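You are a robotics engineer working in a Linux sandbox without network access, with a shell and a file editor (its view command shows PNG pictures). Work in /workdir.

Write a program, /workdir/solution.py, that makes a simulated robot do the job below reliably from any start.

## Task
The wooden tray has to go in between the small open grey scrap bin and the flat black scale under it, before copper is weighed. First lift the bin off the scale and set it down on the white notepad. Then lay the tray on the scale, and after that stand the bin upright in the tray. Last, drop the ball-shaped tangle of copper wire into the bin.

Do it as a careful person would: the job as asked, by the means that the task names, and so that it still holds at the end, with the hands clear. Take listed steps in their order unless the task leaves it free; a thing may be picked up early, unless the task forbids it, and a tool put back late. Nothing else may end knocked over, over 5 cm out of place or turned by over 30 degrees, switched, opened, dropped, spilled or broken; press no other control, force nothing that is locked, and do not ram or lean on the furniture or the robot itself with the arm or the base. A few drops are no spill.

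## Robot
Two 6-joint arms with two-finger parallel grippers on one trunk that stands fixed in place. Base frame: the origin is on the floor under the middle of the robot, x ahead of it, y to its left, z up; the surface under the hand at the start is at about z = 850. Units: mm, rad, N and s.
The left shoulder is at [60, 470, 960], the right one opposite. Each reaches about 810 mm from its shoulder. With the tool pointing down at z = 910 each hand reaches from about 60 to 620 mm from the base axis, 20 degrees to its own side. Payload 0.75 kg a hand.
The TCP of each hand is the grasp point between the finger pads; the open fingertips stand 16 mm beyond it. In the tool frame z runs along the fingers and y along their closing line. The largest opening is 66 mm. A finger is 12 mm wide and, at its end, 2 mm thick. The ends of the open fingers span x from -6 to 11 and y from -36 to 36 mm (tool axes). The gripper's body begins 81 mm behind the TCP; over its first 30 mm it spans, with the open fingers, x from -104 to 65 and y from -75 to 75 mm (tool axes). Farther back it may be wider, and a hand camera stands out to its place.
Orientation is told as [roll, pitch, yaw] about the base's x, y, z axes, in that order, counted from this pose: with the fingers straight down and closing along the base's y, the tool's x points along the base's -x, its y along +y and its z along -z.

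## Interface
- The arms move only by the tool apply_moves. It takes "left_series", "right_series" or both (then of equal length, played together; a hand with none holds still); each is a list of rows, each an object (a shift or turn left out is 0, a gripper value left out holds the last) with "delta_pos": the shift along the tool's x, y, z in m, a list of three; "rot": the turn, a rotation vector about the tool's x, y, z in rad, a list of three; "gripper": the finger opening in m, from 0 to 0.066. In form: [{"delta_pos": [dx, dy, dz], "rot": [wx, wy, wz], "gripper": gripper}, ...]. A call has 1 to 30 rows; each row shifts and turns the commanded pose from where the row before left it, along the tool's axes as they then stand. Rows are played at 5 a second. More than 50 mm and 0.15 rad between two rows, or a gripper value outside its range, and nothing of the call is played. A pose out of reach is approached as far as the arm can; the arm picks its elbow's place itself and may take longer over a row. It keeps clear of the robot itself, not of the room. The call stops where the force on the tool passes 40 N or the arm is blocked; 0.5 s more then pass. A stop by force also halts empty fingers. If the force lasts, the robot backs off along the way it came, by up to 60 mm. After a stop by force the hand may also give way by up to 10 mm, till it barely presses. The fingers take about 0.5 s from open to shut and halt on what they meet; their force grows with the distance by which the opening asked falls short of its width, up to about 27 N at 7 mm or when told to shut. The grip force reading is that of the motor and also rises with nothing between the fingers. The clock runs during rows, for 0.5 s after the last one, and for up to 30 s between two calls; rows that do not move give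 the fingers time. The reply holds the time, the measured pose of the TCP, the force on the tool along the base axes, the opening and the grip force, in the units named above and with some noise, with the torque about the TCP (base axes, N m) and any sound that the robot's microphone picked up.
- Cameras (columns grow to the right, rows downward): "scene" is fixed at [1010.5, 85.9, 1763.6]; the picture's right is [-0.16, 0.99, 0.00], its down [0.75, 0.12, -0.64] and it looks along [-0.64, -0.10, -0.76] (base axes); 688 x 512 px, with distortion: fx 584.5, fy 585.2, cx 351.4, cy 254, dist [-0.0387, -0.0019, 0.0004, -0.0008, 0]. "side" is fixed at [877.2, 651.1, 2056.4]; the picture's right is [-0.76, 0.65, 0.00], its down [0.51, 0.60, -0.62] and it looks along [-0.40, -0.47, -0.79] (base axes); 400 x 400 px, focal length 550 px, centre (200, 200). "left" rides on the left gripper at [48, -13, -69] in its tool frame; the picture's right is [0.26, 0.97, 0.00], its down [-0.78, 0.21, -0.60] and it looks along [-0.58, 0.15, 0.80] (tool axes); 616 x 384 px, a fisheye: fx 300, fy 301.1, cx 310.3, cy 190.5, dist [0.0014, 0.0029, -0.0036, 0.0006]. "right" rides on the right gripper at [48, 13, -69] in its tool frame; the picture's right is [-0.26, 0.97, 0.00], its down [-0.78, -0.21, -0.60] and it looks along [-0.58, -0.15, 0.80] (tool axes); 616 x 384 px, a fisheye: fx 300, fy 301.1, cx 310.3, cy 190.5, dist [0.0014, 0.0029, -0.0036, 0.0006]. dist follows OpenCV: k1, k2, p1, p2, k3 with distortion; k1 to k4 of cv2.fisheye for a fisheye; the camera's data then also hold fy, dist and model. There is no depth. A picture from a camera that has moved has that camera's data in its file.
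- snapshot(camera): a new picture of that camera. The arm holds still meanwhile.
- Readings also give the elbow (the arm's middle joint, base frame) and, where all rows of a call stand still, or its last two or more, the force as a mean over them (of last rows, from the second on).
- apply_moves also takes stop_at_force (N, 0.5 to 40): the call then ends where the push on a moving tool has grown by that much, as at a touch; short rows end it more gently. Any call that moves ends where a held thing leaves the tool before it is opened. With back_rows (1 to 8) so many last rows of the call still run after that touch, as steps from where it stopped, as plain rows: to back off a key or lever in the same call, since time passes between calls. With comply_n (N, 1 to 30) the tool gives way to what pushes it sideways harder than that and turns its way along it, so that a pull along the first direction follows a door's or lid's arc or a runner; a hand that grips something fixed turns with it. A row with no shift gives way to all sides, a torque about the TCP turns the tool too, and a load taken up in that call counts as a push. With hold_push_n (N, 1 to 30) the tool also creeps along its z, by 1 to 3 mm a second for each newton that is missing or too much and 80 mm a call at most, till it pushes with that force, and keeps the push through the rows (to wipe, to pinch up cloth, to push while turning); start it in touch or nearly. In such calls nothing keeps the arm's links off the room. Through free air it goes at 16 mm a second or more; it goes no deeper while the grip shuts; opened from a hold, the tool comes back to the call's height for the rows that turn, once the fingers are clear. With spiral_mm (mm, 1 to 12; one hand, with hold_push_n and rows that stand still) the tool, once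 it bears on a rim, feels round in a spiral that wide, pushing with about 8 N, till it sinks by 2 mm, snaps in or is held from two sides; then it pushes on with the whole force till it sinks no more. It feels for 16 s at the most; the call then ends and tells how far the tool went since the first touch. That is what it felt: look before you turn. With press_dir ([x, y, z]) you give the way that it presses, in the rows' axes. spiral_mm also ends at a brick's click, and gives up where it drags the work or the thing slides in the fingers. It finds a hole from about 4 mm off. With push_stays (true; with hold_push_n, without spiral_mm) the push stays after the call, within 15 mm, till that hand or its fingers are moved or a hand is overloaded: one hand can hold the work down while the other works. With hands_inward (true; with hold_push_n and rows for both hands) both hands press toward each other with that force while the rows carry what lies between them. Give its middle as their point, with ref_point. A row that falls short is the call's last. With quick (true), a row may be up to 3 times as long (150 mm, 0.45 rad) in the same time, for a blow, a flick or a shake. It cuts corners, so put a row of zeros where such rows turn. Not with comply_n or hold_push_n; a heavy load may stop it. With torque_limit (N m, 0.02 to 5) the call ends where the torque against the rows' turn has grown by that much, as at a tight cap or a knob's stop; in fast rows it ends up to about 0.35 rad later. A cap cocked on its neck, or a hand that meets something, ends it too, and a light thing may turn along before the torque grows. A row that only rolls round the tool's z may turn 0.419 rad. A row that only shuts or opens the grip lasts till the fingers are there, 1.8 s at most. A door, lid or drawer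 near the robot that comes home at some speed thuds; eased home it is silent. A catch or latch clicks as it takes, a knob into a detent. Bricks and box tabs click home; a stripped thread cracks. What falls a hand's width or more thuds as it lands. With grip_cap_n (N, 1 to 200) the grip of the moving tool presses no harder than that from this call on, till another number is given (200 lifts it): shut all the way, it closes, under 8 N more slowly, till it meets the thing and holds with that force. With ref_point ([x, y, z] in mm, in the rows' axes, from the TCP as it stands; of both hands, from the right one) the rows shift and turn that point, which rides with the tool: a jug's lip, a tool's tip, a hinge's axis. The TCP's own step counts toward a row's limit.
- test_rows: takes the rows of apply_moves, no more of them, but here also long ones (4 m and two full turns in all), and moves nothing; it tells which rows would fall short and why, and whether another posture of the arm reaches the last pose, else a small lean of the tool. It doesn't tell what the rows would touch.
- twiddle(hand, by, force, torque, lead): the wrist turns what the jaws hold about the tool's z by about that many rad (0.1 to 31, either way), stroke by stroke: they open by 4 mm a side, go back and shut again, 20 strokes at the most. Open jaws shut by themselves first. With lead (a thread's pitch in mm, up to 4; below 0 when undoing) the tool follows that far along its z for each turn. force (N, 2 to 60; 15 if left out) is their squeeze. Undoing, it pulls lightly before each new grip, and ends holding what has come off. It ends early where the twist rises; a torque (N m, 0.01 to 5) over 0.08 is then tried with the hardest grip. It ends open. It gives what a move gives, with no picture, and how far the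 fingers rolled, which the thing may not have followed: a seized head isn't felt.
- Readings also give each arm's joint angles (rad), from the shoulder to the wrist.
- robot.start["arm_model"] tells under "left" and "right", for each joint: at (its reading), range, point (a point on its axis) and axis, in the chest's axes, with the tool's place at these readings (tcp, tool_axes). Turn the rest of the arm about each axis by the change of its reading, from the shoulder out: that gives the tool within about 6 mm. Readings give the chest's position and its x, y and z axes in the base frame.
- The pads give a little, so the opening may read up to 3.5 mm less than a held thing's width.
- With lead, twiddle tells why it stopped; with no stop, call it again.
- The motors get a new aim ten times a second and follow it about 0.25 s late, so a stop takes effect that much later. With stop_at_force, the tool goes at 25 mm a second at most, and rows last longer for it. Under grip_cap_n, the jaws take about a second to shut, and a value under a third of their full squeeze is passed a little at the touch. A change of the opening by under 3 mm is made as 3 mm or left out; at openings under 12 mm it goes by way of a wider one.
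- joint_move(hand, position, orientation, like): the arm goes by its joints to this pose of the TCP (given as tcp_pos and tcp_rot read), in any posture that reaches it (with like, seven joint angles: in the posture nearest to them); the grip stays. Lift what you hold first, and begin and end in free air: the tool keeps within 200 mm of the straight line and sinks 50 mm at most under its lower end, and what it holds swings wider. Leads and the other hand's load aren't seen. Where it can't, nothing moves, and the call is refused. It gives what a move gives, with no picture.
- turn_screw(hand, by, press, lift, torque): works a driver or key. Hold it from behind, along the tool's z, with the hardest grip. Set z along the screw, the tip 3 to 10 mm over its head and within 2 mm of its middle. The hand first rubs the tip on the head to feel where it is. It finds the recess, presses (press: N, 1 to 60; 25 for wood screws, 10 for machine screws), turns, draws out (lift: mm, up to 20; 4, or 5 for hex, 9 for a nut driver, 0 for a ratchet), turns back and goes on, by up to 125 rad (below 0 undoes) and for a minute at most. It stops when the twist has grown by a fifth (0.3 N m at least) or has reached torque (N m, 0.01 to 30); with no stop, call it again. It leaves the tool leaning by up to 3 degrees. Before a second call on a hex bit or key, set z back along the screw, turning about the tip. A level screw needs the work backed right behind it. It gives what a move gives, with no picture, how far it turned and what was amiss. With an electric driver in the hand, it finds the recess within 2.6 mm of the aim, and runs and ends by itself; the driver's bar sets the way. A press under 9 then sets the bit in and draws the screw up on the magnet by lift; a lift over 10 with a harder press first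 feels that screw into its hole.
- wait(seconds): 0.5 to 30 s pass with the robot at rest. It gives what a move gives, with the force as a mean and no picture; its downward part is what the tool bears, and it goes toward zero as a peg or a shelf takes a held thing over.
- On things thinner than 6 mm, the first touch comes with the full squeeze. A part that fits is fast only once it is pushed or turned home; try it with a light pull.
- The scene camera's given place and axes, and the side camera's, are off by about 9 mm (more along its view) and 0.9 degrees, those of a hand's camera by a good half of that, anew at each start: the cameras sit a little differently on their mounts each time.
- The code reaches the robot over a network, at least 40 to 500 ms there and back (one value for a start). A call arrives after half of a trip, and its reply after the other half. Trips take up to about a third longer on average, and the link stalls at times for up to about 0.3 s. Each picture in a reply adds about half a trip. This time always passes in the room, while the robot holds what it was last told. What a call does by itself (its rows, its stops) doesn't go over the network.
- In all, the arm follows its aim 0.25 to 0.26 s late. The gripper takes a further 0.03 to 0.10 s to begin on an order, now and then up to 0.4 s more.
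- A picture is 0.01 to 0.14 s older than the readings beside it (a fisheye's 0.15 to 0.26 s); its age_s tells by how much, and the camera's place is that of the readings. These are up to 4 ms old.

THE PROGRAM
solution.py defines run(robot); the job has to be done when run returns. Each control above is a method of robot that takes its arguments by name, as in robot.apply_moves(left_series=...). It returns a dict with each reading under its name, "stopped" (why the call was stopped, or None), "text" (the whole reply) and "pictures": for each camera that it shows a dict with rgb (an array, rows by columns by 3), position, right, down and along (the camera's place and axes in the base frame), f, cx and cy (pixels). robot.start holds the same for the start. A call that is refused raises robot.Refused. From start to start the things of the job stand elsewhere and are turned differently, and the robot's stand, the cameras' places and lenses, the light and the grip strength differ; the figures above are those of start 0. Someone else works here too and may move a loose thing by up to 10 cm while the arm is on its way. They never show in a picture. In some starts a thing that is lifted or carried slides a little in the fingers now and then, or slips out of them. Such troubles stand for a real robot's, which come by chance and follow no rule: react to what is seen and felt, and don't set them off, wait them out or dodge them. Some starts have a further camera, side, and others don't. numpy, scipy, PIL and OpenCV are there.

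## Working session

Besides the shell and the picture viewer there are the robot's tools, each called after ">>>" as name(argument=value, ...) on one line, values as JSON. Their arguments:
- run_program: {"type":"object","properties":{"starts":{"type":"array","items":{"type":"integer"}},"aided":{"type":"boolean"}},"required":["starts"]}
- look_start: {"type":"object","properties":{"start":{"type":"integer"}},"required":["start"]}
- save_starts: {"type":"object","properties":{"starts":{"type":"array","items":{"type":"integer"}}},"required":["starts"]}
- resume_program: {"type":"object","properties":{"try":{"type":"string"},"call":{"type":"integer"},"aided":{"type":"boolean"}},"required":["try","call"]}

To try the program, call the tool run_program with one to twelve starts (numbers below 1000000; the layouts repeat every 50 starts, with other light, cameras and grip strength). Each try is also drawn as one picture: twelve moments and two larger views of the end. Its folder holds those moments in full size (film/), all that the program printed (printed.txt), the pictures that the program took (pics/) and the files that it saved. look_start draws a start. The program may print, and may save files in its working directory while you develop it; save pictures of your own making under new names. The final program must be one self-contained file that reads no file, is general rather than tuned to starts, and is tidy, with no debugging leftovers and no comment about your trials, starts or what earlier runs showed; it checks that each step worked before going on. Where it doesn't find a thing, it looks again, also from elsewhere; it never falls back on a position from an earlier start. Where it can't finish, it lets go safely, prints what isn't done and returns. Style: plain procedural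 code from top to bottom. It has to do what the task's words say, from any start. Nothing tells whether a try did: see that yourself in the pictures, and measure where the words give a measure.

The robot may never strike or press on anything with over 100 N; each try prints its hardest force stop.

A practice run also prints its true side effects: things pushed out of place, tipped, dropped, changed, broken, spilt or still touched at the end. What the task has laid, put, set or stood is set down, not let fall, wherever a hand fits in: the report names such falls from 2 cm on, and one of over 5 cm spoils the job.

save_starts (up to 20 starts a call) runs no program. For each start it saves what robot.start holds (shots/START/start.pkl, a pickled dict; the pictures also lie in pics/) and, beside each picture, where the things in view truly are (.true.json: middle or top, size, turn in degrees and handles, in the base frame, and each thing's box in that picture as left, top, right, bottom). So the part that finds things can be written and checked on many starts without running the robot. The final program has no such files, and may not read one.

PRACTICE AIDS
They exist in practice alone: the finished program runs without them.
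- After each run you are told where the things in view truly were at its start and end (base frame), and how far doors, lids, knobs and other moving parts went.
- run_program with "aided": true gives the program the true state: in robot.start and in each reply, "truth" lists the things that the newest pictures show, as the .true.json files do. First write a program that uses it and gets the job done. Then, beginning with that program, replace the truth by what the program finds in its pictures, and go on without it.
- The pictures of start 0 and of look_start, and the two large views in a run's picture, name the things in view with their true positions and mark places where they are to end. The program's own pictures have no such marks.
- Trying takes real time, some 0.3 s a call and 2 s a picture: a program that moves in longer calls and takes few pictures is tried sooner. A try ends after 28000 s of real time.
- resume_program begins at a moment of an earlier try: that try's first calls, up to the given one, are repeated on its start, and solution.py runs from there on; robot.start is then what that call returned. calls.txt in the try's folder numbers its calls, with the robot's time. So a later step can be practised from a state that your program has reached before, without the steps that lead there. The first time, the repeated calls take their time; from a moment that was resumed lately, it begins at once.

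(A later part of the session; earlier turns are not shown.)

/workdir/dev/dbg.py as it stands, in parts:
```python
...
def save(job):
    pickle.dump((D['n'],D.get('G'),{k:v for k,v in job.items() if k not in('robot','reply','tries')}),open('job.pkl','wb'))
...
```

View /workdir/runs/068_start527/film.png

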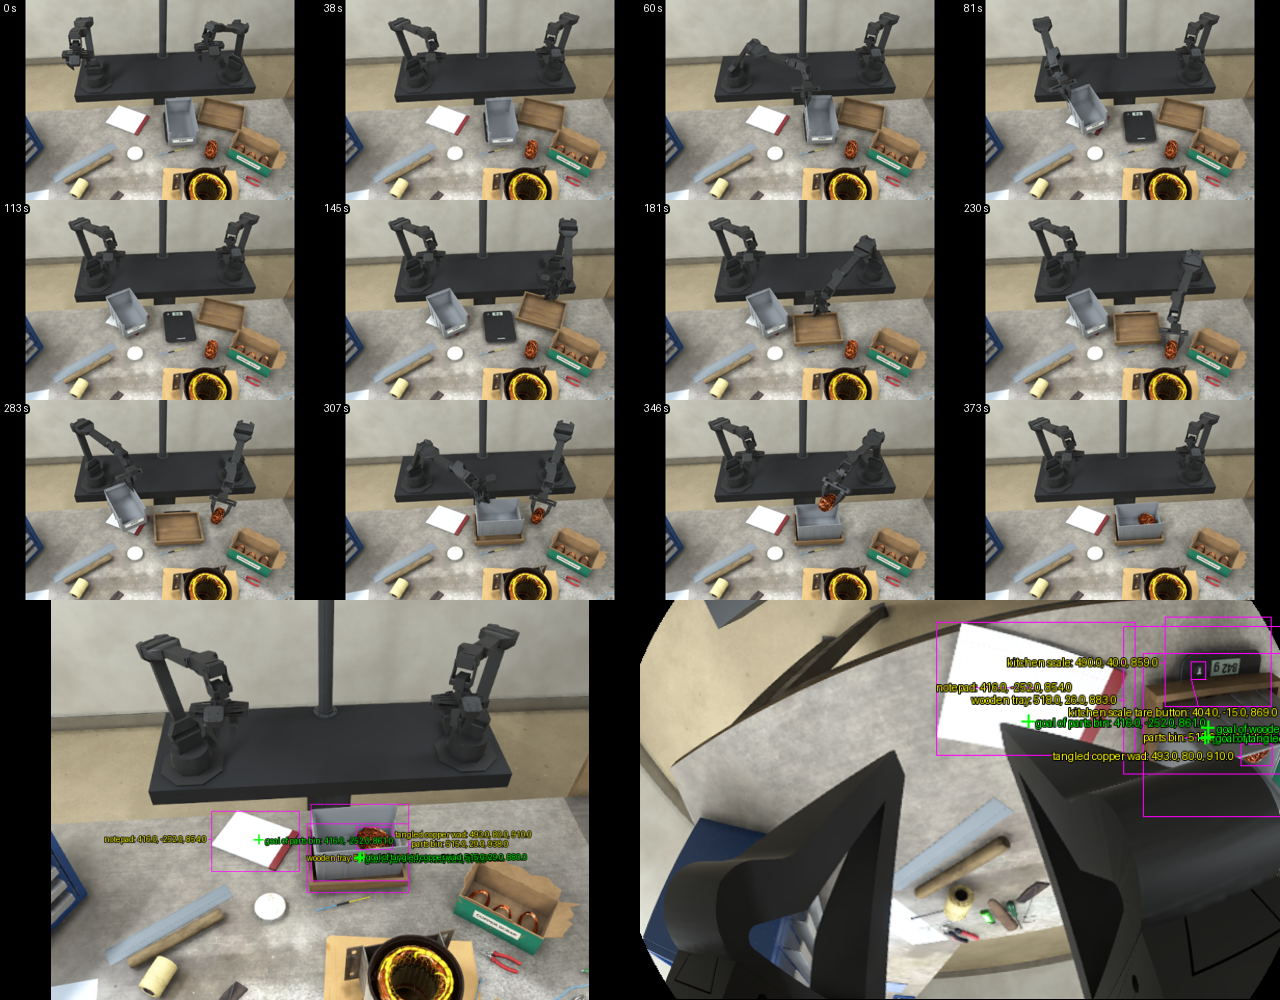

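```bash
cd /workdir && ls runs/068_start527 && head -c 1500 runs/068_start527/calls.txt; echo; for s in 527 531 541 542; do echo "== $s"; cat runs/068_start$s/printed.txt; done
```

```text
calls.txt
film
film.png
pics
printed.txt
solution.py
1 1.5 s apply_moves
2 3.0 s apply_moves
3 4.5 s apply_moves
4 5.9 s apply_moves
5 6.9 s wait
6 7.0 s snapshot
7 7.1 s snapshot
8 16.4 s apply_moves
9 17.5 s wait
10 17.5 s snapshot
11 24.0 s apply_moves
12 25.1 s wait
13 25.1 s snapshot
14 27.8 s wait
15 27.8 s snapshot
16 27.9 s snapshot
17 38.0 s apply_moves
18 39.6 s apply_moves
19 41.2 s apply_moves
20 42.8 s apply_moves
21 43.8 s wait
22 43.9 s snapshot
23 44.0 s snapshot
24 44.1 s snapshot
25 49.4 s apply_moves
26 51.0 s apply_moves
27 52.6 s apply_moves
28 54.1 s apply_moves
29 55.3 s apply_moves
30 56.5 s apply_moves
31 58.0 s apply_moves
32 59.4 s apply_moves
33 60.4 s wait
34 60.5 s snapshot
35 60.6 s snapshot
36 60.7 s snapshot
37 62.7 s apply_moves
38 64.3 s apply_moves
39 66.0 s apply_moves
40 67.1 s wait
41 67.1 s snapshot
42 67.2 s snapshot
43 67.3 s snapshot
44 70.1 s apply_moves
45 71.9 s apply_moves
46 73.5 s apply_moves
47 75.0 s apply_moves
48 76.8 s apply_moves
49 78.6 s apply_moves
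50 79.6 s wait
51 79.7 s snapshot
52 79.8 s snapshot
53 79.8 s snapshot
54 81.3 s wait
55 81.4 s snapshot
56 81.5 s snapshot
57 81.6 s snapshot
58 83.5 s apply_moves
59 85.1 s apply_moves
60 86.2 s apply_moves
61 87.4 s apply_moves
62 88.6 s apply_moves
63 89.7 s apply_moves
64 90.5 s apply_moves
65 91.5 s wait
66 91.6 s snapshot
67 91.7 s snapshot
68 91.8 s snapshot
69 93.7 s apply_moves
70 95.1 s apply_moves
71 96.2 s apply_moves
72 97.4 s apply_moves
73 98.7 s apply_moves
74 100.0 s apply_moves
75 101.6 s apply_moves
76 102
== 527
The job is done.
== 531
Trouble: the right arm stopped in row 1 (right hand): the held thing left the tool; the commanded pose is now the measured one
The job is done.
== 541
The job is done.
== 542
Trouble: the bin slides in the fingers
Trouble: the right arm stopped in row 4 (right hand): the held thing left the tool; the commanded pose is now the measured one
The job is done.
```

```bash
cd /workdir && python3 - <<'E'
from PIL import Image
ims=[]
for s in (526,527,528,541,542,516):
    im=Image.open(f'runs/068_start{s}/film.png').convert('RGB').crop((640,600,1280,1000))
    ims.append(im)
W=Image.new('RGB',(1920,800))
for i,im in enumerate(ims): W.paste(im,((i%3)*640,(i//3)*400))
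W.save('/tmp/disp.png')
E
ls runs/068_start527/pics | head -60; python3 - <<'E'
import glob,re
E
```

```text
000_left.json
000_left.png
000_right.json
000_right.png
000_scene.json
000_scene.png
000_side.json
000_side.png
007_scene.json
007_scene.png
008_side.json
008_side.png
012_left.json
012_left.png
016_right.json
016_right.png
018_scene.json
018_scene.png
019_side.json
019_side.png
027_scene.json
027_scene.png
028_side.json
028_side.png
029_right.json
029_right.png
042_scene.json
042_scene.png
043_side.json
043_side.png
044_right.json
044_right.png
050_scene.json
050_scene.png
051_side.json
051_side.png
052_right.json
052_right.png
062_scene.json
062_scene.png
063_side.json
063_side.png
064_right.json
064_right.png
066_scene.json
066_scene.png
067_side.json
067_side.png
068_right.json
068_right.png
078_scene.json
078_scene.png
079_side.json
079_side.png
080_right.json
080_right.png
091_scene.json
091_scene.png
092_side.json
092_side.png
```

View /tmp/disp.png

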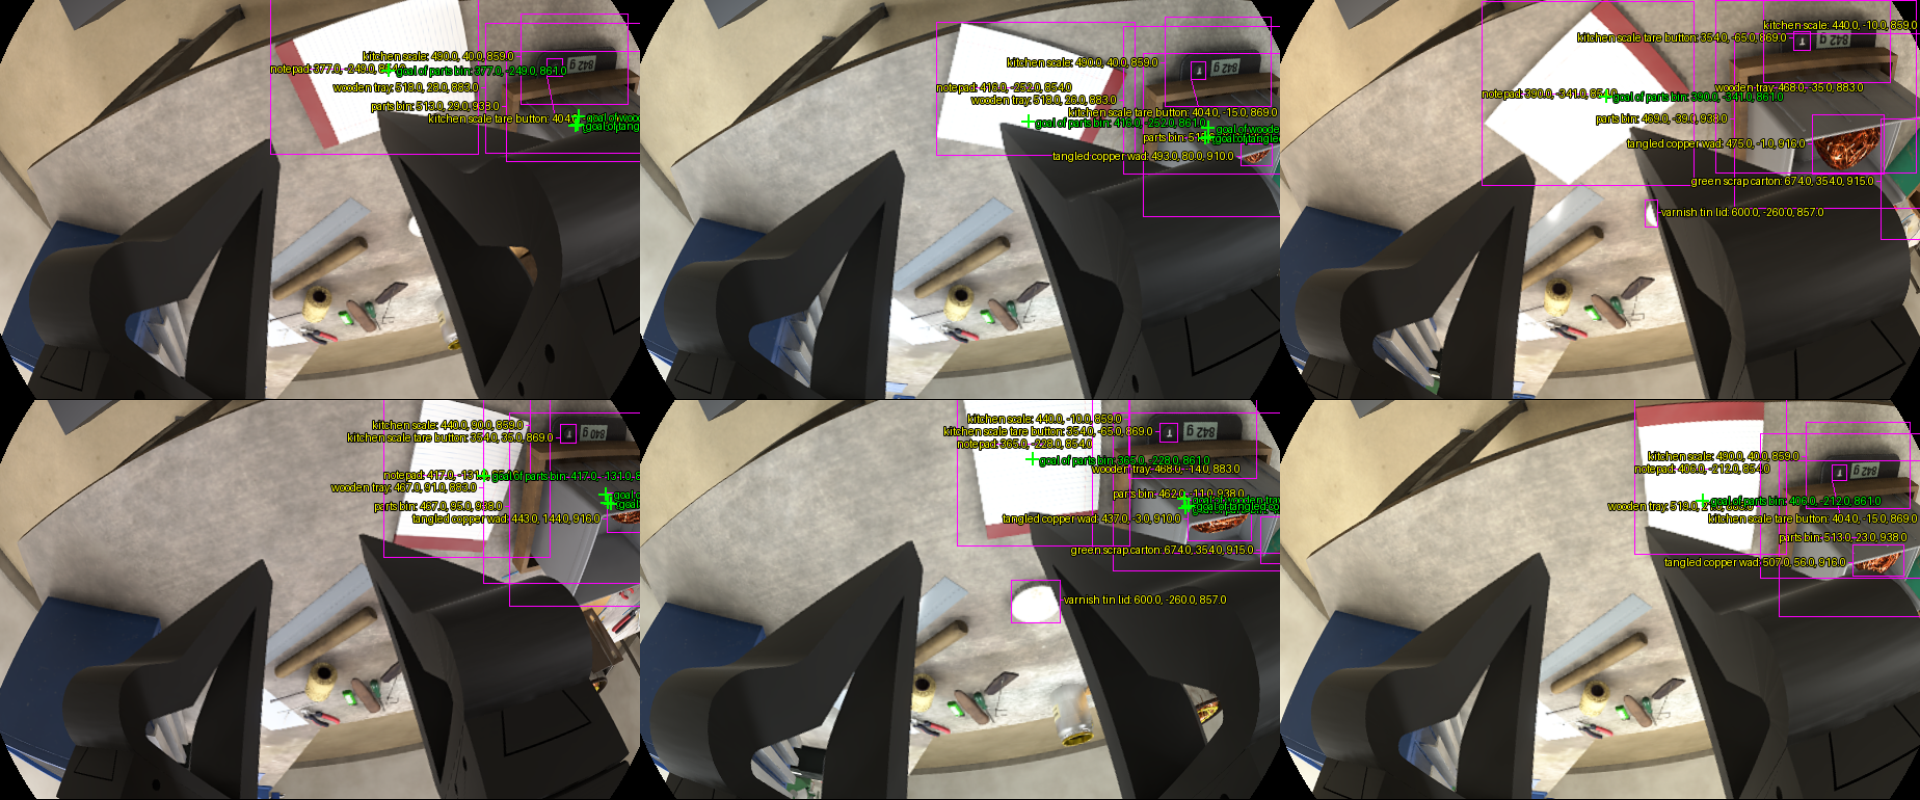

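>>> run_program(starts=[532,533,534,535,536,538,539,540,543,544,545,546])

```text
start 532: the program ran to its end; ended at 433 s after 306 calls; force stops 0; side effects: none; picture: runs/069_start532/film.png
truly, at the start (base frame, mm): parts bin middle [510.0, 40.0, 931.0], turned 90.0 degrees; notepad middle [472.0, -187.0, 854.0], turned -180.0 degrees; wooden tray middle [414.0, 313.0, 865.0], turned -178.0 degrees; kitchen scale pan top [508.0, 40.0, 868.0], turned -90.0 degrees; wooden tray top [414.0, 313.0, 858.0], turned -178.0 degrees; tangled copper wad middle [691.0, 169.0, 886.0], turned -22.0 degrees; parts bin top [510.0, 40.0, 873.0], turned 90.0 degrees; kitchen scale middle [490.0, 40.0, 859.0], turned -90.0 degrees
truly, at the end (base frame, mm): parts bin middle [514.0, 26.0, 938.0], turned -180.0 degrees; notepad middle [472.0, -187.0, 854.0], turned -180.0 degrees; wooden tray middle [517.0, 26.0, 883.0], turned 90.0 degrees; tangled copper wad middle [520.0, 89.0, 916.0], turned -106.0 degrees; kitchen scale tare button middle [404.0, -15.0, 869.0], slid to -0.0 (shut 0.0, open 2.0); kitchen scale middle [490.0, 40.0, 859.0], turned -90.0 degrees
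truly, parts that move: kitchen scale tare button slides from 0 (shut) to 2 (open) mm: 1.1 at the start, -0 to 1.1 on the way, -0 at the end; small red pliers handle turns from 0 (shut) to 32 (open) degrees: 0 at the start, 0 to 0 on the way, 0 at the end
The job is done.

start 533: the program ran to its end; ended at 481 s after 277 calls; force stops 0; side effects: none; picture: runs/069_start533/film.png
truly, at the start (base frame, mm): parts bin middle [460.0, -10.0, 931.0], turned 90.0 degrees; notepad middle [412.0, -315.0, 854.0], turned 14.0 degrees; wooden tray middle [390.0, 256.0, 865.0], turned -89.0 degrees; kitchen scale pan top [458.0, -10.0, 868.0], turned -90.0 degrees; wooden tray top [390.0, 256.0, 858.0], turned -89.0 degrees; tangled copper wad middle [619.0, 131.0, 886.0], turned -111.0 degrees; parts bin top [460.0, -10.0, 873.0], turned 90.0 degrees; kitchen scale middle [440.0, -10.0, 859.0], turned -90.0 degrees; steel rule middle [624.0, -514.0, 851.0], turned 122.0 degrees
truly, at the end (base frame, mm): parts bin middle [469.0, -24.0, 938.0], turned -179.0 degrees; notepad middle [412.0, -315.0, 854.0], turned 14.0 degrees; wooden tray middle [470.0, -25.0, 883.0], turned -90.0 degrees; kitchen scale pan top [458.0, -10.0, 868.0], turned -90.0 degrees; wooden tray top [470.0, -25.0, 876.0], turned -90.0 degrees; tangled copper wad middle [466.0, -41.0, 910.0], turned 139.0 degrees; parts bin top [469.0, -24.0, 880.0], turned -179.0 degrees; kitchen scale tare button middle [354.0, -65.0, 869.0], slid to -0.0 (shut 0.0, open 2.0); varnish tin lid middle [600.0, -260.0, 857.0], turned 90.0 degrees; kitchen scale middle [440.0, -10.0, 859.0], turned -90.0 degrees; copper wire hank middle [622.0, 290.0, 858.0], turned 42.0 degrees;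 green scrap carton middle [674.0, 354.0, 915.0], turned 51.0 degrees
truly, parts that move: kitchen scale tare button slides from 0 (shut) to 2 (open) mm: -0 at the start, -0 to -0 on the way, -0 at the end; small red pliers handle turns from 0 (shut) to 32 (open) degrees: 0 at the start, 0 to 0 on the way, 0 at the end
The job is done.

start 534: the program ran to its end; ended at 504 s after 307 calls; force stops 0; side effects: none; picture: runs/069_start534/film.png
truly, at the start (base frame, mm): parts bin middle [460.0, -10.0, 931.0], turned 90.0 degrees; notepad middle [375.0, -345.0, 854.0], turned 80.0 degrees; wooden tray middle [378.0, 274.0, 865.0], turned 89.0 degrees; kitchen scale pan top [458.0, -10.0, 868.0], turned -90.0 degrees; wooden tray top [378.0, 274.0, 858.0], turned 88.0 degrees; tangled copper wad middle [640.0, 87.0, 886.0], turned -8.0 degrees; parts bin top [460.0, -10.0, 873.0], turned 90.0 degrees; kitchen scale middle [440.0, -10.0, 859.0], turned -90.0 degrees; steel rule middle [624.0, -514.0, 851.0], turned 122.0 degrees
truly, at the end (base frame, mm): parts bin middle [465.0, -28.0, 938.0], turned 180.0 degrees; notepad middle [375.0, -345.0, 854.0], turned 80.0 degrees; wooden tray middle [469.0, -28.0, 883.0], turned 89.0 degrees; kitchen scale pan top [458.0, -10.0, 868.0], turned -90.0 degrees; wooden tray top [469.0, -28.0, 876.0], turned 89.0 degrees; tangled copper wad middle [438.0, -18.0, 910.0], turned -79.0 degrees; parts bin top [465.0, -28.0, 880.0], turned 180.0 degrees; kitchen scale tare button middle [354.0, -65.0, 869.0], slid to -0.0 (shut 0.0, open 2.0); varnish tin lid middle [600.0, -260.0, 857.0], turned 90.0 degrees; kitchen scale middle [440.0, -10.0, 859.0], turned -90.0 degrees; copper wire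 hank middle [622.0, 290.0, 858.0], turned 42.0 degrees; green scrap carton middle [674.0, 354.0, 915.0], turned 51.0 degrees
truly, parts that move: kitchen scale tare button slides from 0 (shut) to 2 (open) mm: -0 at the start, -0 to -0 on the way, -0 at the end; small red pliers handle turns from 0 (shut) to 32 (open) degrees: 0 at the start, 0 to 0 on the way, 0 at the end
The job is done.

start 535: the program ran to its end; ended at 483 s after 277 calls; force stops 0; side effects: none; picture: runs/069_start535/film.png
truly, at the start (base frame, mm): parts bin middle [460.0, -60.0, 931.0], turned 90.0 degrees; notepad middle [358.0, -326.0, 854.0], turned -168.0 degrees; wooden tray middle [344.0, 211.0, 865.0], turned -87.0 degrees; kitchen scale pan top [458.0, -60.0, 868.0], turned -90.0 degrees; wooden tray top [344.0, 211.0, 858.0], turned -87.0 degrees; tangled copper wad middle [624.0, 79.0, 886.0], turned -80.0 degrees; parts bin top [460.0, -60.0, 873.0], turned 90.0 degrees; kitchen scale middle [440.0, -60.0, 859.0], turned -90.0 degrees; kettle base plug middle [271.0, 800.0, 990.0], turned 90.0 degrees; copper wire hank middle [470.0, 680.0, 855.0], turned 69.0 degrees
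truly, at the end (base frame, mm): parts bin middle [468.0, -74.0, 938.0], turned -180.0 degrees; notepad middle [358.0, -326.0, 854.0], turned -168.0 degrees; wooden tray middle [469.0, -71.0, 883.0], turned -90.0 degrees; tangled copper wad middle [478.0, -9.0, 916.0], turned -126.0 degrees; kitchen scale tare button middle [354.0, -115.0, 869.0], slid to -0.0 (shut 0.0, open 2.0); kitchen scale middle [440.0, -60.0, 859.0], turned -90.0 degrees; varnish tin lid middle [600.0, -310.0, 857.0], turned 90.0 degrees; copper wire hank middle [621.0, 240.0, 858.0], turned 42.0 degrees; green scrap carton middle [674.0, 304.0, 915.0], turned 51.0 degrees
truly, parts that move: kitchen scale tare button slides from 0 (shut) to 2 (open) mm: -0 at the start, -0 to -0 on the way, -0 at the end; small red pliers handle turns from 0 (shut) to 32 (open) degrees: 0 at the start, 0 to 0 on the way, 0 at the end
The job is done.

start 536: the program ran to its end; ended at 432 s after 275 calls; force stops 0; side effects: none; picture: runs/069_start536/film.png
truly, at the start (base frame, mm): parts bin middle [460.0, -10.0, 931.0], turned 90.0 degrees; notepad middle [362.0, -306.0, 854.0], turned -138.0 degrees; wooden tray middle [395.0, 230.0, 865.0], turned -180.0 degrees; kitchen scale pan top [458.0, -10.0, 868.0], turned -90.0 degrees; wooden tray top [395.0, 230.0, 858.0], turned -180.0 degrees; tangled copper wad middle [601.0, 135.0, 886.0], turned 72.0 degrees; parts bin top [460.0, -10.0, 873.0], turned 90.0 degrees; kitchen scale middle [440.0, -10.0, 859.0], turned -90.0 degrees
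truly, at the end (base frame, mm): parts bin middle [472.0, -29.0, 938.0], turned 180.0 degrees; notepad middle [362.0, -306.0, 854.0], turned -138.0 degrees; wooden tray middle [471.0, -27.0, 883.0], turned 90.0 degrees; tangled copper wad middle [458.0, 26.0, 916.0], turned 45.0 degrees; kitchen scale tare button middle [354.0, -65.0, 869.0], slid to -0.0 (shut 0.0, open 2.0); varnish tin lid middle [600.0, -260.0, 857.0], turned 90.0 degrees; copper wire hank middle [621.0, 290.0, 858.0], turned 42.0 degrees; kitchen scale middle [440.0, -10.0, 859.0], turned -90.0 degrees; green scrap carton middle [674.0, 354.0, 915.0], turned 51.0 degrees
truly, parts that move: kitchen scale tare button slides from 0 (shut) to 2 (open) mm: -0 at the start, -0 to -0 on the way, -0 at the end; small red pliers handle turns from 0 (shut) to 32 (open) degrees: 0 at the start, 0 to 0 on the way, 0 at the end
The job is done.

start 538: the program ran to its end; ended at 451 s after 300 calls; force stops 0; side effects: none; picture: runs/069_start538/film.png
truly, at the start (base frame, mm): parts bin middle [460.0, -10.0, 931.0], turned 90.0 degrees; notepad middle [375.0, -270.0, 854.0], turned 107.0 degrees; wooden tray middle [375.0, 252.0, 865.0], turned 98.0 degrees; kitchen scale pan top [458.0, -10.0, 868.0], turned -90.0 degrees; wooden tray top [375.0, 252.0, 858.0], turned 97.0 degrees; tangled copper wad middle [639.0, 134.0, 886.0], turned 25.0 degrees; parts bin top [460.0, -10.0, 873.0], turned 90.0 degrees; kitchen scale middle [440.0, -10.0, 859.0], turned -90.0 degrees; steel rule middle [624.0, -514.0, 851.0], turned 122.0 degrees
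truly, at the end (base frame, mm): parts bin middle [465.0, -9.0, 938.0], turned 180.0 degrees; notepad middle [375.0, -270.0, 854.0], turned 107.0 degrees; wooden tray middle [466.0, -8.0, 883.0], turned 90.0 degrees; tangled copper wad middle [472.0, 29.0, 916.0], turned 33.0 degrees; kitchen scale tare button middle [354.0, -65.0, 869.0], slid to -0.0 (shut 0.0, open 2.0); varnish tin lid middle [600.0, -260.0, 857.0], turned 90.0 degrees; kitchen scale middle [440.0, -10.0, 859.0], turned -90.0 degrees; copper wire hank middle [622.0, 290.0, 858.0], turned 42.0 degrees; green scrap carton middle [674.0, 354.0, 915.0], turned 51.0 degrees
truly, parts that move: kitchen scale tare button slides from 0 (shut) to 2 (open) mm: -0 at the start, -0 to -0 on the way, -0 at the end; varnish brush bristles turns from -40 (shut) to 40 (open) degrees: 0.1 at the start, 0.1 to 0.1 on the way, 0.1 at the end; small red pliers handle turns from 0 (shut) to 32 (open) degrees: 0 at the start, 0 to 0 on the way, 0 at the end
The job is done.

start 539: the program ran to its end; ended at 554 s after 381 calls; force stops 0; side effects: none; picture: runs/069_start539/film.png
truly, at the start (base frame, mm): parts bin middle [460.0, 40.0, 931.0], turned 90.0 degrees; notepad middle [337.0, -252.0, 854.0], turned 10.0 degrees; wooden tray middle [360.0, 261.0, 865.0], turned -5.0 degrees; kitchen scale pan top [458.0, 40.0, 868.0], turned -90.0 degrees; wooden tray top [360.0, 261.0, 858.0], turned -5.0 degrees; tangled copper wad middle [640.0, 180.0, 886.0], turned 179.0 degrees; parts bin top [460.0, 40.0, 873.0], turned 90.0 degrees; kitchen scale middle [440.0, 40.0, 859.0], turned -90.0 degrees; steel rule middle [624.0, -464.0, 851.0], turned 122.0 degrees
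truly, at the end (base frame, mm): parts bin middle [470.0, 40.0, 938.0], turned 180.0 degrees; notepad middle [337.0, -252.0, 854.0], turned 10.0 degrees; wooden tray middle [470.0, 42.0, 883.0], turned -90.0 degrees; kitchen scale pan top [458.0, 40.0, 868.0], turned -90.0 degrees; wooden tray top [470.0, 42.0, 876.0], turned -90.0 degrees; tangled copper wad middle [468.0, 13.0, 910.0], turned -132.0 degrees; parts bin top [470.0, 40.0, 880.0], turned 180.0 degrees; kitchen scale tare button middle [354.0, -15.0, 869.0], slid to -0.0 (shut 0.0, open 2.0); varnish tin lid middle [600.0, -210.0, 857.0], turned 90.0 degrees; kitchen scale middle [440.0, 40.0, 859.0], turned -90.0 degrees; copper wire hank middle [622.0, 340.0, 858.0], turned 42.0 degrees; green scrap carton middle [674.0, 404.0, 915.0], turned 51.0 degrees
truly, parts that move: kitchen scale tare button slides from 0 (shut) to 2 (open) mm: -0 at the start, -0 to -0 on the way, -0 at the end; small red pliers handle turns from 0 (shut) to 32 (open) degrees: 0 at the start, 0 to 0 on the way, 0 at the end
Trouble: the right arm stopped in row 4 (right hand): the held thing left the tool; the commanded pose is now the measured one
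Trouble: the left arm stopped in row 5 (left hand): the held thing left the tool; the commanded pose is now the measured one
The job is done.

start 540: the program ran to its end; ended at 477 s after 325 calls; force stops 0; side effects: none; picture: runs/069_start540/film.png
truly, at the start (base frame, mm): parts bin middle [460.0, -10.0, 931.0], turned 90.0 degrees; notepad middle [354.0, -241.0, 854.0], turned -151.0 degrees; wooden tray middle [390.0, 254.0, 865.0], turned 92.0 degrees; kitchen scale pan top [458.0, -10.0, 868.0], turned -90.0 degrees; wooden tray top [390.0, 254.0, 858.0], turned 92.0 degrees; tangled copper wad middle [642.0, 113.0, 886.0], turned -162.0 degrees; parts bin top [460.0, -10.0, 873.0], turned 90.0 degrees; kitchen scale middle [440.0, -10.0, 859.0], turned -90.0 degrees; steel rule middle [624.0, -514.0, 851.0], turned 122.0 degrees
truly, at the end (base frame, mm): parts bin middle [469.0, -15.0, 938.0], turned -180.0 degrees; notepad middle [354.0, -241.0, 854.0], turned -151.0 degrees; wooden tray middle [471.0, -14.0, 883.0], turned 90.0 degrees; kitchen scale pan top [458.0, -10.0, 868.0], turned -90.0 degrees; wooden tray top [471.0, -14.0, 876.0], turned 90.0 degrees; tangled copper wad middle [479.0, 42.0, 910.0], turned 65.0 degrees; parts bin top [469.0, -15.0, 880.0], turned -180.0 degrees; kitchen scale tare button middle [354.0, -65.0, 869.0], slid to -0.0 (shut 0.0, open 2.0); varnish tin lid middle [600.0, -260.0, 857.0], turned 90.0 degrees; copper wire hank middle [622.0, 290.0, 858.0], turned 42.0 degrees; kitchen scale middle [440.0, -10.0, 859.0], turned -90.0 degrees; green scrap carton middle [674.0, 354.0, 915.0], turned 51.0 degrees
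truly, parts that move: kitchen scale tare button slides from 0 (shut) to 2 (open) mm: -0 at the start, -0 to -0 on the way, -0 at the end; small red pliers handle turns from 0 (shut) to 32 (open) degrees: 0 at the start, 0 to 0 on the way, 0 at the end
The job is done.

start 543: the program ran to its end; ended at 425 s after 323 calls; force stops 0; side effects: none; picture: runs/069_start543/film.png
truly, at the start (base frame, mm): parts bin middle [460.0, 40.0, 931.0], turned 90.0 degrees; notepad middle [358.0, -253.0, 854.0], turned -92.0 degrees; wooden tray middle [378.0, 314.0, 865.0], turned 105.0 degrees; kitchen scale pan top [458.0, 40.0, 868.0], turned -90.0 degrees; wooden tray top [378.0, 314.0, 858.0], turned 105.0 degrees; tangled copper wad middle [637.0, 156.0, 886.0], turned -179.0 degrees; parts bin top [460.0, 40.0, 873.0], turned 90.0 degrees; kitchen scale middle [440.0, 40.0, 859.0], turned -90.0 degrees; steel rule middle [624.0, -464.0, 851.0], turned 122.0 degrees
truly, at the end (base frame, mm): parts bin middle [464.0, 23.0, 938.0], turned -180.0 degrees; notepad middle [358.0, -253.0, 854.0], turned -92.0 degrees; wooden tray middle [468.0, 25.0, 883.0], turned 90.0 degrees; tangled copper wad middle [440.0, 56.0, 914.0], turned 127.0 degrees; kitchen scale tare button middle [354.0, -15.0, 869.0], slid to -0.0 (shut 0.0, open 2.0); kitchen scale middle [440.0, 40.0, 859.0], turned -90.0 degrees; varnish tin lid middle [600.0, -210.0, 857.0], turned 90.0 degrees; copper wire hank middle [622.0, 340.0, 858.0], turned 42.0 degrees
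truly, parts that move: kitchen scale tare button slides from 0 (shut) to 2 (open) mm: -0 at the start, -0 to -0 on the way, -0 at the end; small red pliers handle turns from 0 (shut) to 32 (open) degrees: 0 at the start, 0 to 0 on the way, 0 at the end
The job is done.

start 544: the program ran to its end; ended at 373 s after 266 calls; force stops 0; side effects: none; picture: runs/069_start544/film.png
truly, at the start (base frame, mm): parts bin middle [460.0, -10.0, 931.0], turned 90.0 degrees; notepad middle [369.0, -275.0, 854.0], turned 88.0 degrees; wooden tray middle [372.0, 237.0, 865.0], turned 178.0 degrees; kitchen scale pan top [458.0, -10.0, 868.0], turned -90.0 degrees; wooden tray top [372.0, 237.0, 858.0], turned 178.0 degrees; tangled copper wad middle [620.0, 120.0, 886.0], turned 90.0 degrees; parts bin top [460.0, -10.0, 873.0], turned 90.0 degrees; kitchen scale middle [440.0, -10.0, 859.0], turned -90.0 degrees; steel rule middle [624.0, -514.0, 851.0], turned 122.0 degrees
truly, at the end (base frame, mm): parts bin middle [466.0, -37.0, 938.0], turned -180.0 degrees; notepad middle [369.0, -275.0, 854.0], turned 88.0 degrees; wooden tray middle [467.0, -35.0, 883.0], turned 90.0 degrees; tangled copper wad middle [458.0, 28.0, 916.0], turned 41.0 degrees; kitchen scale tare button middle [354.0, -65.0, 869.0], slid to -0.0 (shut 0.0, open 2.0); varnish tin lid middle [600.0, -260.0, 857.0], turned 90.0 degrees; kitchen scale middle [440.0, -10.0, 859.0], turned -90.0 degrees; copper wire hank middle [622.0, 290.0, 858.0], turned 42.0 degrees; green scrap carton middle [674.0, 354.0, 915.0], turned 51.0 degrees
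truly, parts that move: kitchen scale tare button slides from 0 (shut) to 2 (open) mm: -0 at the start, -0 to -0 on the way, -0 at the end; small red pliers handle turns from 0 (shut) to 32 (open) degrees: 0 at the start, 0 to 0 on the way, 0 at the end
The job is done.

start 545: the program ran to its end; ended at 354 s after 261 calls; force stops 0; side effects: none; picture: runs/069_start545/film.png
truly, at the start (base frame, mm): parts bin middle [510.0, -10.0, 931.0], turned 90.0 degrees; notepad middle [407.0, -289.0, 854.0], turned 103.0 degrees; wooden tray middle [428.0, 269.0, 865.0], turned 97.0 degrees; kitchen scale pan top [508.0, -10.0, 868.0], turned -90.0 degrees; wooden tray top [428.0, 269.0, 858.0], turned 97.0 degrees; tangled copper wad middle [660.0, 136.0, 886.0], turned -75.0 degrees; parts bin top [510.0, -10.0, 873.0], turned 90.0 degrees; kitchen scale middle [490.0, -10.0, 859.0], turned -90.0 degrees
truly, at the end (base frame, mm): parts bin middle [523.0, -34.0, 938.0], turned 179.0 degrees; notepad middle [407.0, -289.0, 854.0], turned 103.0 degrees; wooden tray middle [521.0, -34.0, 883.0], turned 90.0 degrees; tangled copper wad middle [511.0, 9.0, 916.0], turned -169.0 degrees; kitchen scale tare button middle [404.0, -65.0, 869.0], slid to -0.0 (shut 0.0, open 2.0)
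truly, parts that move: kitchen scale tare button slides from 0 (shut) to 2 (open) mm: -0 at the start, -0 to -0 on the way, -0 at the end; small red pliers handle turns from 0 (shut) to 32 (open) degrees: 0 at the start, 0 to 0 on the way, 0 at the end
The job is done.

start 546: the program ran to its end; ended at 401 s after 298 calls; force stops 0; side effects: none; picture: runs/069_start546/film.png
truly, at the start (base frame, mm): parts bin middle [510.0, 40.0, 931.0], turned 90.0 degrees; notepad middle [416.0, -194.0, 854.0], turned 152.0 degrees; wooden tray middle [417.0, 300.0, 865.0], turned 173.0 degrees; kitchen scale pan top [508.0, 40.0, 868.0], turned -90.0 degrees; wooden tray top [417.0, 300.0, 858.0], turned 173.0 degrees; tangled copper wad middle [644.0, 190.0, 886.0], turned -79.0 degrees; parts bin top [510.0, 40.0, 873.0], turned 90.0 degrees; kitchen scale middle [490.0, 40.0, 859.0], turned -90.0 degrees
truly, at the end (base frame, mm): parts bin middle [519.0, 18.0, 938.0], turned -180.0 degrees; notepad middle [416.0, -194.0, 854.0], turned 152.0 degrees; wooden tray middle [521.0, 19.0, 883.0], turned 90.0 degrees; kitchen scale pan top [508.0, 40.0, 868.0], turned -90.0 degrees; wooden tray top [521.0, 19.0, 876.0], turned 90.0 degrees; tangled copper wad middle [515.0, -3.0, 910.0], turned 111.0 degrees; parts bin top [519.0, 18.0, 880.0], turned -180.0 degrees; kitchen scale tare button middle [404.0, -15.0, 869.0], slid to -0.0 (shut 0.0, open 2.0); kitchen scale middle [490.0, 40.0, 859.0], turned -90.0 degrees
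truly, parts that move: kitchen scale tare button slides from 0 (shut) to 2 (open) mm: -0 at the start, -0 to -0 on the way, -0 at the end; small red pliers handle turns from 0 (shut) to 32 (open) degrees: 0 at the start, 0 to 0 on the way, 0 at the end
The job is done.
```

>>> run_program(starts=[547,548,549])

```text
start 547: the program ran to its end; ended at 444 s after 341 calls; force stops 0; side effects: none; picture: runs/070_start547/film.png
truly, at the start (base frame, mm): parts bin middle [510.0, 40.0, 931.0], turned 90.0 degrees; notepad middle [444.0, -192.0, 854.0], turned -78.0 degrees; wooden tray middle [438.0, 292.0, 865.0], turned 90.0 degrees; kitchen scale pan top [508.0, 40.0, 868.0], turned -90.0 degrees; wooden tray top [438.0, 292.0, 858.0], turned 89.0 degrees; tangled copper wad middle [678.0, 186.0, 886.0], turned 127.0 degrees; parts bin top [510.0, 40.0, 873.0], turned 90.0 degrees; kitchen scale middle [490.0, 40.0, 859.0], turned -90.0 degrees
truly, at the end (base frame, mm): parts bin middle [516.0, 29.0, 938.0], turned 180.0 degrees; notepad middle [444.0, -192.0, 854.0], turned -78.0 degrees; wooden tray middle [518.0, 29.0, 883.0], turned 89.0 degrees; kitchen scale pan top [508.0, 40.0, 868.0], turned -90.0 degrees; wooden tray top [518.0, 29.0, 876.0], turned 89.0 degrees; tangled copper wad middle [487.0, 104.0, 928.0], turned 48.0 degrees; parts bin top [516.0, 29.0, 880.0], turned 180.0 degrees; kitchen scale tare button middle [404.0, -15.0, 869.0], slid to -0.0 (shut 0.0, open 2.0); kitchen scale middle [490.0, 40.0, 859.0], turned -90.0 degrees
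truly, parts that move: kitchen scale tare button slides from 0 (shut) to 2 (open) mm: 1.1 at the start, -0 to 1.5 on the way, -0 at the end; small red pliers handle turns from 0 (shut) to 32 (open) degrees: 0 at the start, 0 to 0 on the way, 0 at the end
Trouble: the right arm stopped in row 4 (right hand): the held thing left the tool; the commanded pose is now the measured one
The job is done.

start 548: the program ran to its end; ended at 458 s after 286 calls; force stops 0; side effects: none; picture: runs/070_start548/film.png
truly, at the start (base frame, mm): parts bin middle [460.0, -10.0, 931.0], turned 90.0 degrees; notepad middle [404.0, -249.0, 854.0], turned 71.0 degrees; wooden tray middle [402.0, 286.0, 865.0], turned 99.0 degrees; kitchen scale pan top [458.0, -10.0, 868.0], turned -90.0 degrees; wooden tray top [402.0, 286.0, 858.0], turned 99.0 degrees; tangled copper wad middle [620.0, 120.0, 886.0], turned 90.0 degrees; parts bin top [460.0, -10.0, 873.0], turned 90.0 degrees; kitchen scale middle [440.0, -10.0, 859.0], turned -90.0 degrees; steel rule middle [624.0, -514.0, 851.0], turned 122.0 degrees
truly, at the end (base frame, mm): parts bin middle [461.0, -33.0, 938.0], turned -180.0 degrees; notepad middle [404.0, -249.0, 854.0], turned 71.0 degrees; wooden tray middle [465.0, -32.0, 883.0], turned 90.0 degrees; tangled copper wad middle [451.0, 22.0, 916.0], turned 44.0 degrees; kitchen scale tare button middle [354.0, -65.0, 869.0], slid to -0.0 (shut 0.0, open 2.0); varnish tin lid middle [600.0, -260.0, 857.0], turned 90.0 degrees; copper wire hank middle [622.0, 290.0, 858.0], turned 42.0 degrees; kitchen scale middle [440.0, -10.0, 859.0], turned -90.0 degrees; green scrap carton middle [674.0, 354.0, 915.0], turned 51.0 degrees
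truly, parts that move: kitchen scale tare button slides from 0 (shut) to 2 (open) mm: -0 at the start, -0 to -0 on the way, -0 at the end; small red pliers handle turns from 0 (shut) to 32 (open) degrees: 0 at the start, 0 to 0 on the way, 0 at the end
The job is done.

start 549: the program ran to its end; ended at 557 s after 336 calls; force stops 0; side effects: none; picture: runs/070_start549/film.png
truly, at the start (base frame, mm): parts bin middle [460.0, -10.0, 931.0], turned 90.0 degrees; notepad middle [434.0, -305.0, 854.0], turned -1.0 degrees; wooden tray middle [363.0, 256.0, 865.0], turned 93.0 degrees; kitchen scale pan top [458.0, -10.0, 868.0], turned -90.0 degrees; wooden tray top [363.0, 256.0, 858.0], turned 93.0 degrees; tangled copper wad middle [637.0, 88.0, 886.0], turned 19.0 degrees; parts bin top [460.0, -10.0, 873.0], turned 90.0 degrees; kitchen scale middle [440.0, -10.0, 859.0], turned -90.0 degrees; steel rule middle [624.0, -514.0, 851.0], turned 122.0 degrees
truly, at the end (base frame, mm): parts bin middle [469.0, -30.0, 938.0], turned 179.0 degrees; notepad middle [434.0, -305.0, 854.0], turned -1.0 degrees; wooden tray middle [470.0, -30.0, 883.0], turned 90.0 degrees; wooden tray top [470.0, -30.0, 876.0], turned 90.0 degrees; tangled copper wad middle [452.0, 7.0, 916.0], turned 36.0 degrees; parts bin top [469.0, -30.0, 880.0], turned 179.0 degrees; kitchen scale tare button middle [354.0, -65.0, 869.0], slid to -0.0 (shut 0.0, open 2.0); varnish tin lid middle [600.0, -260.0, 857.0], turned 90.0 degrees; copper wire hank middle [622.0, 290.0, 858.0], turned 42.0 degrees; kitchen scale middle [440.0, -10.0, 859.0], turned -90.0 degrees; green scrap carton middle [674.0, 354.0, 915.0], turned 51.0 degrees
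truly, parts that move: kitchen scale tare button slides from 0 (shut) to 2 (open) mm: -0 at the start, -0 to -0 on the way, -0 at the end
Trouble: the tray is not in the fingers
Trouble: the left arm stopped in row 5 (left hand): the held thing left the tool; the commanded pose is now the measured one
The job is done.
```

View /workdir/runs/069_start539/film.png

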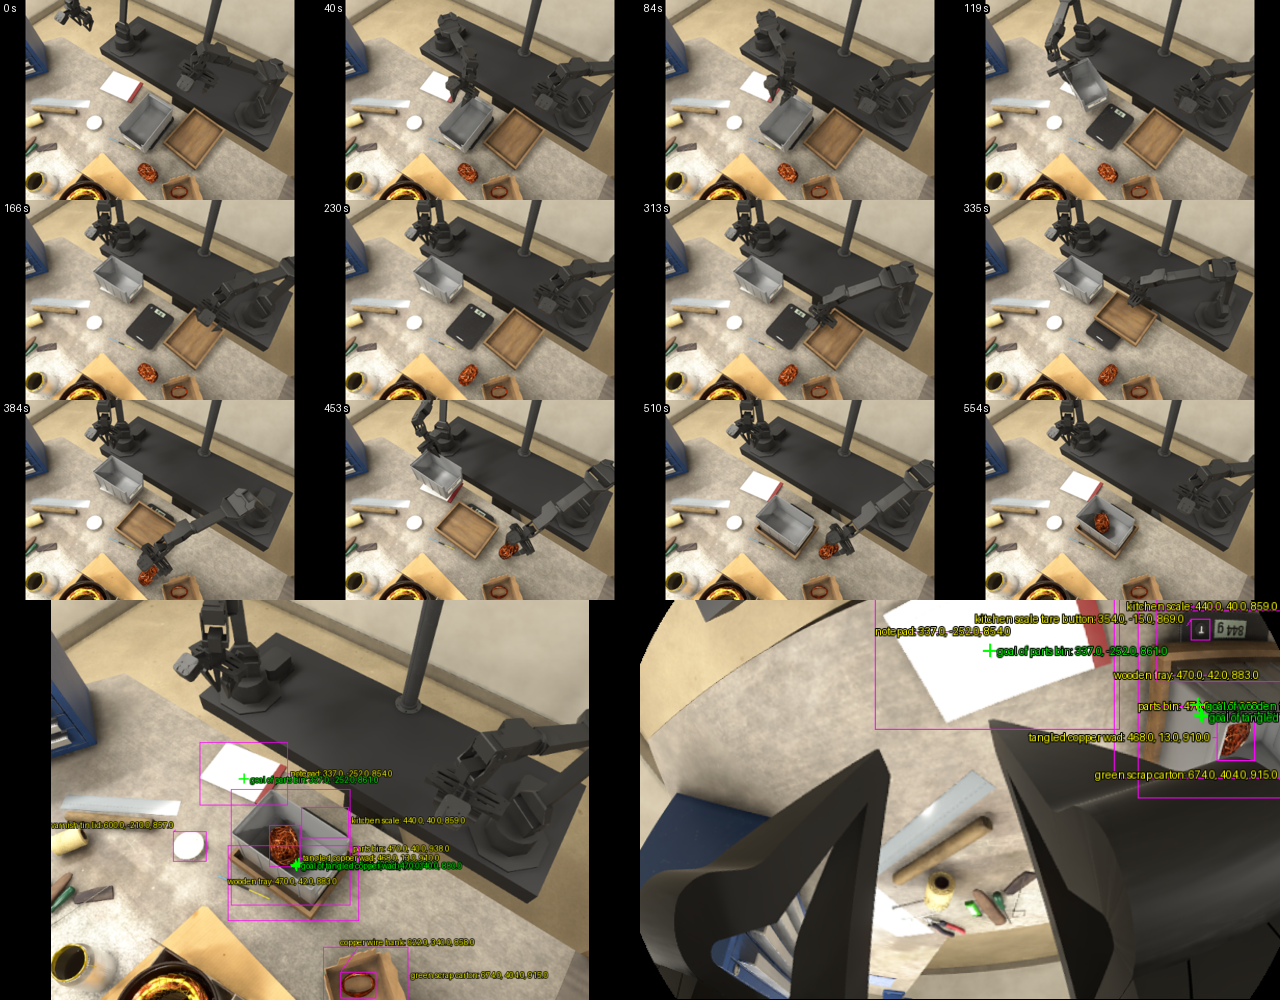

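```bash
cd /workdir && diff solution.py dev/built.py && diff solution.py runs/070_start549/solution.py && echo same; for d in runs/066_* runs/067_* runs/068_* runs/069_* runs/070_*; do cmp -s $d/solution.py solution.py || echo "DIFFERENT $d"; t=$(grep -v "^The job is done" $d/printed.txt | cut -c1-95 | tr '\n' '|'); [ -n "$t" ] && echo "$d: $t"; done; echo; grep -l "The job is done" runs/06[6-9]_*/printed.txt runs/070_*/printed.txt | wc -l
```

```text
same
runs/066_start500: Trouble: the left arm stopped in row 5 (left hand): the held thing left the tool; the commanded|
runs/066_start506: Trouble: the tray is not in the fingers|
runs/067_start512: Trouble: the left arm stopped in row 5 (left hand): the held thing left the tool; the commanded|
runs/067_start524: Trouble: the left arm stopped in row 5 (left hand): the held thing left the tool; the commanded|
runs/068_start531: Trouble: the right arm stopped in row 1 (right hand): the held thing left the tool; the command|
runs/068_start542: Trouble: the bin slides in the fingers|Trouble: the right arm stopped in row 4 (right hand): the held thing left the tool; the command|
runs/069_start539: Trouble: the right arm stopped in row 4 (right hand): the held thing left the tool; the command|Trouble: the left arm stopped in row 5 (left hand): the held thing left the tool; the commanded|
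runs/070_start547: Trouble: the right arm stopped in row 4 (right hand): the held thing left the tool; the command|
runs/070_start549: Trouble: the tray is not in the fingers|Trouble: the left arm stopped in row 5 (left hand): the held thing left the tool; the commanded|

51
```

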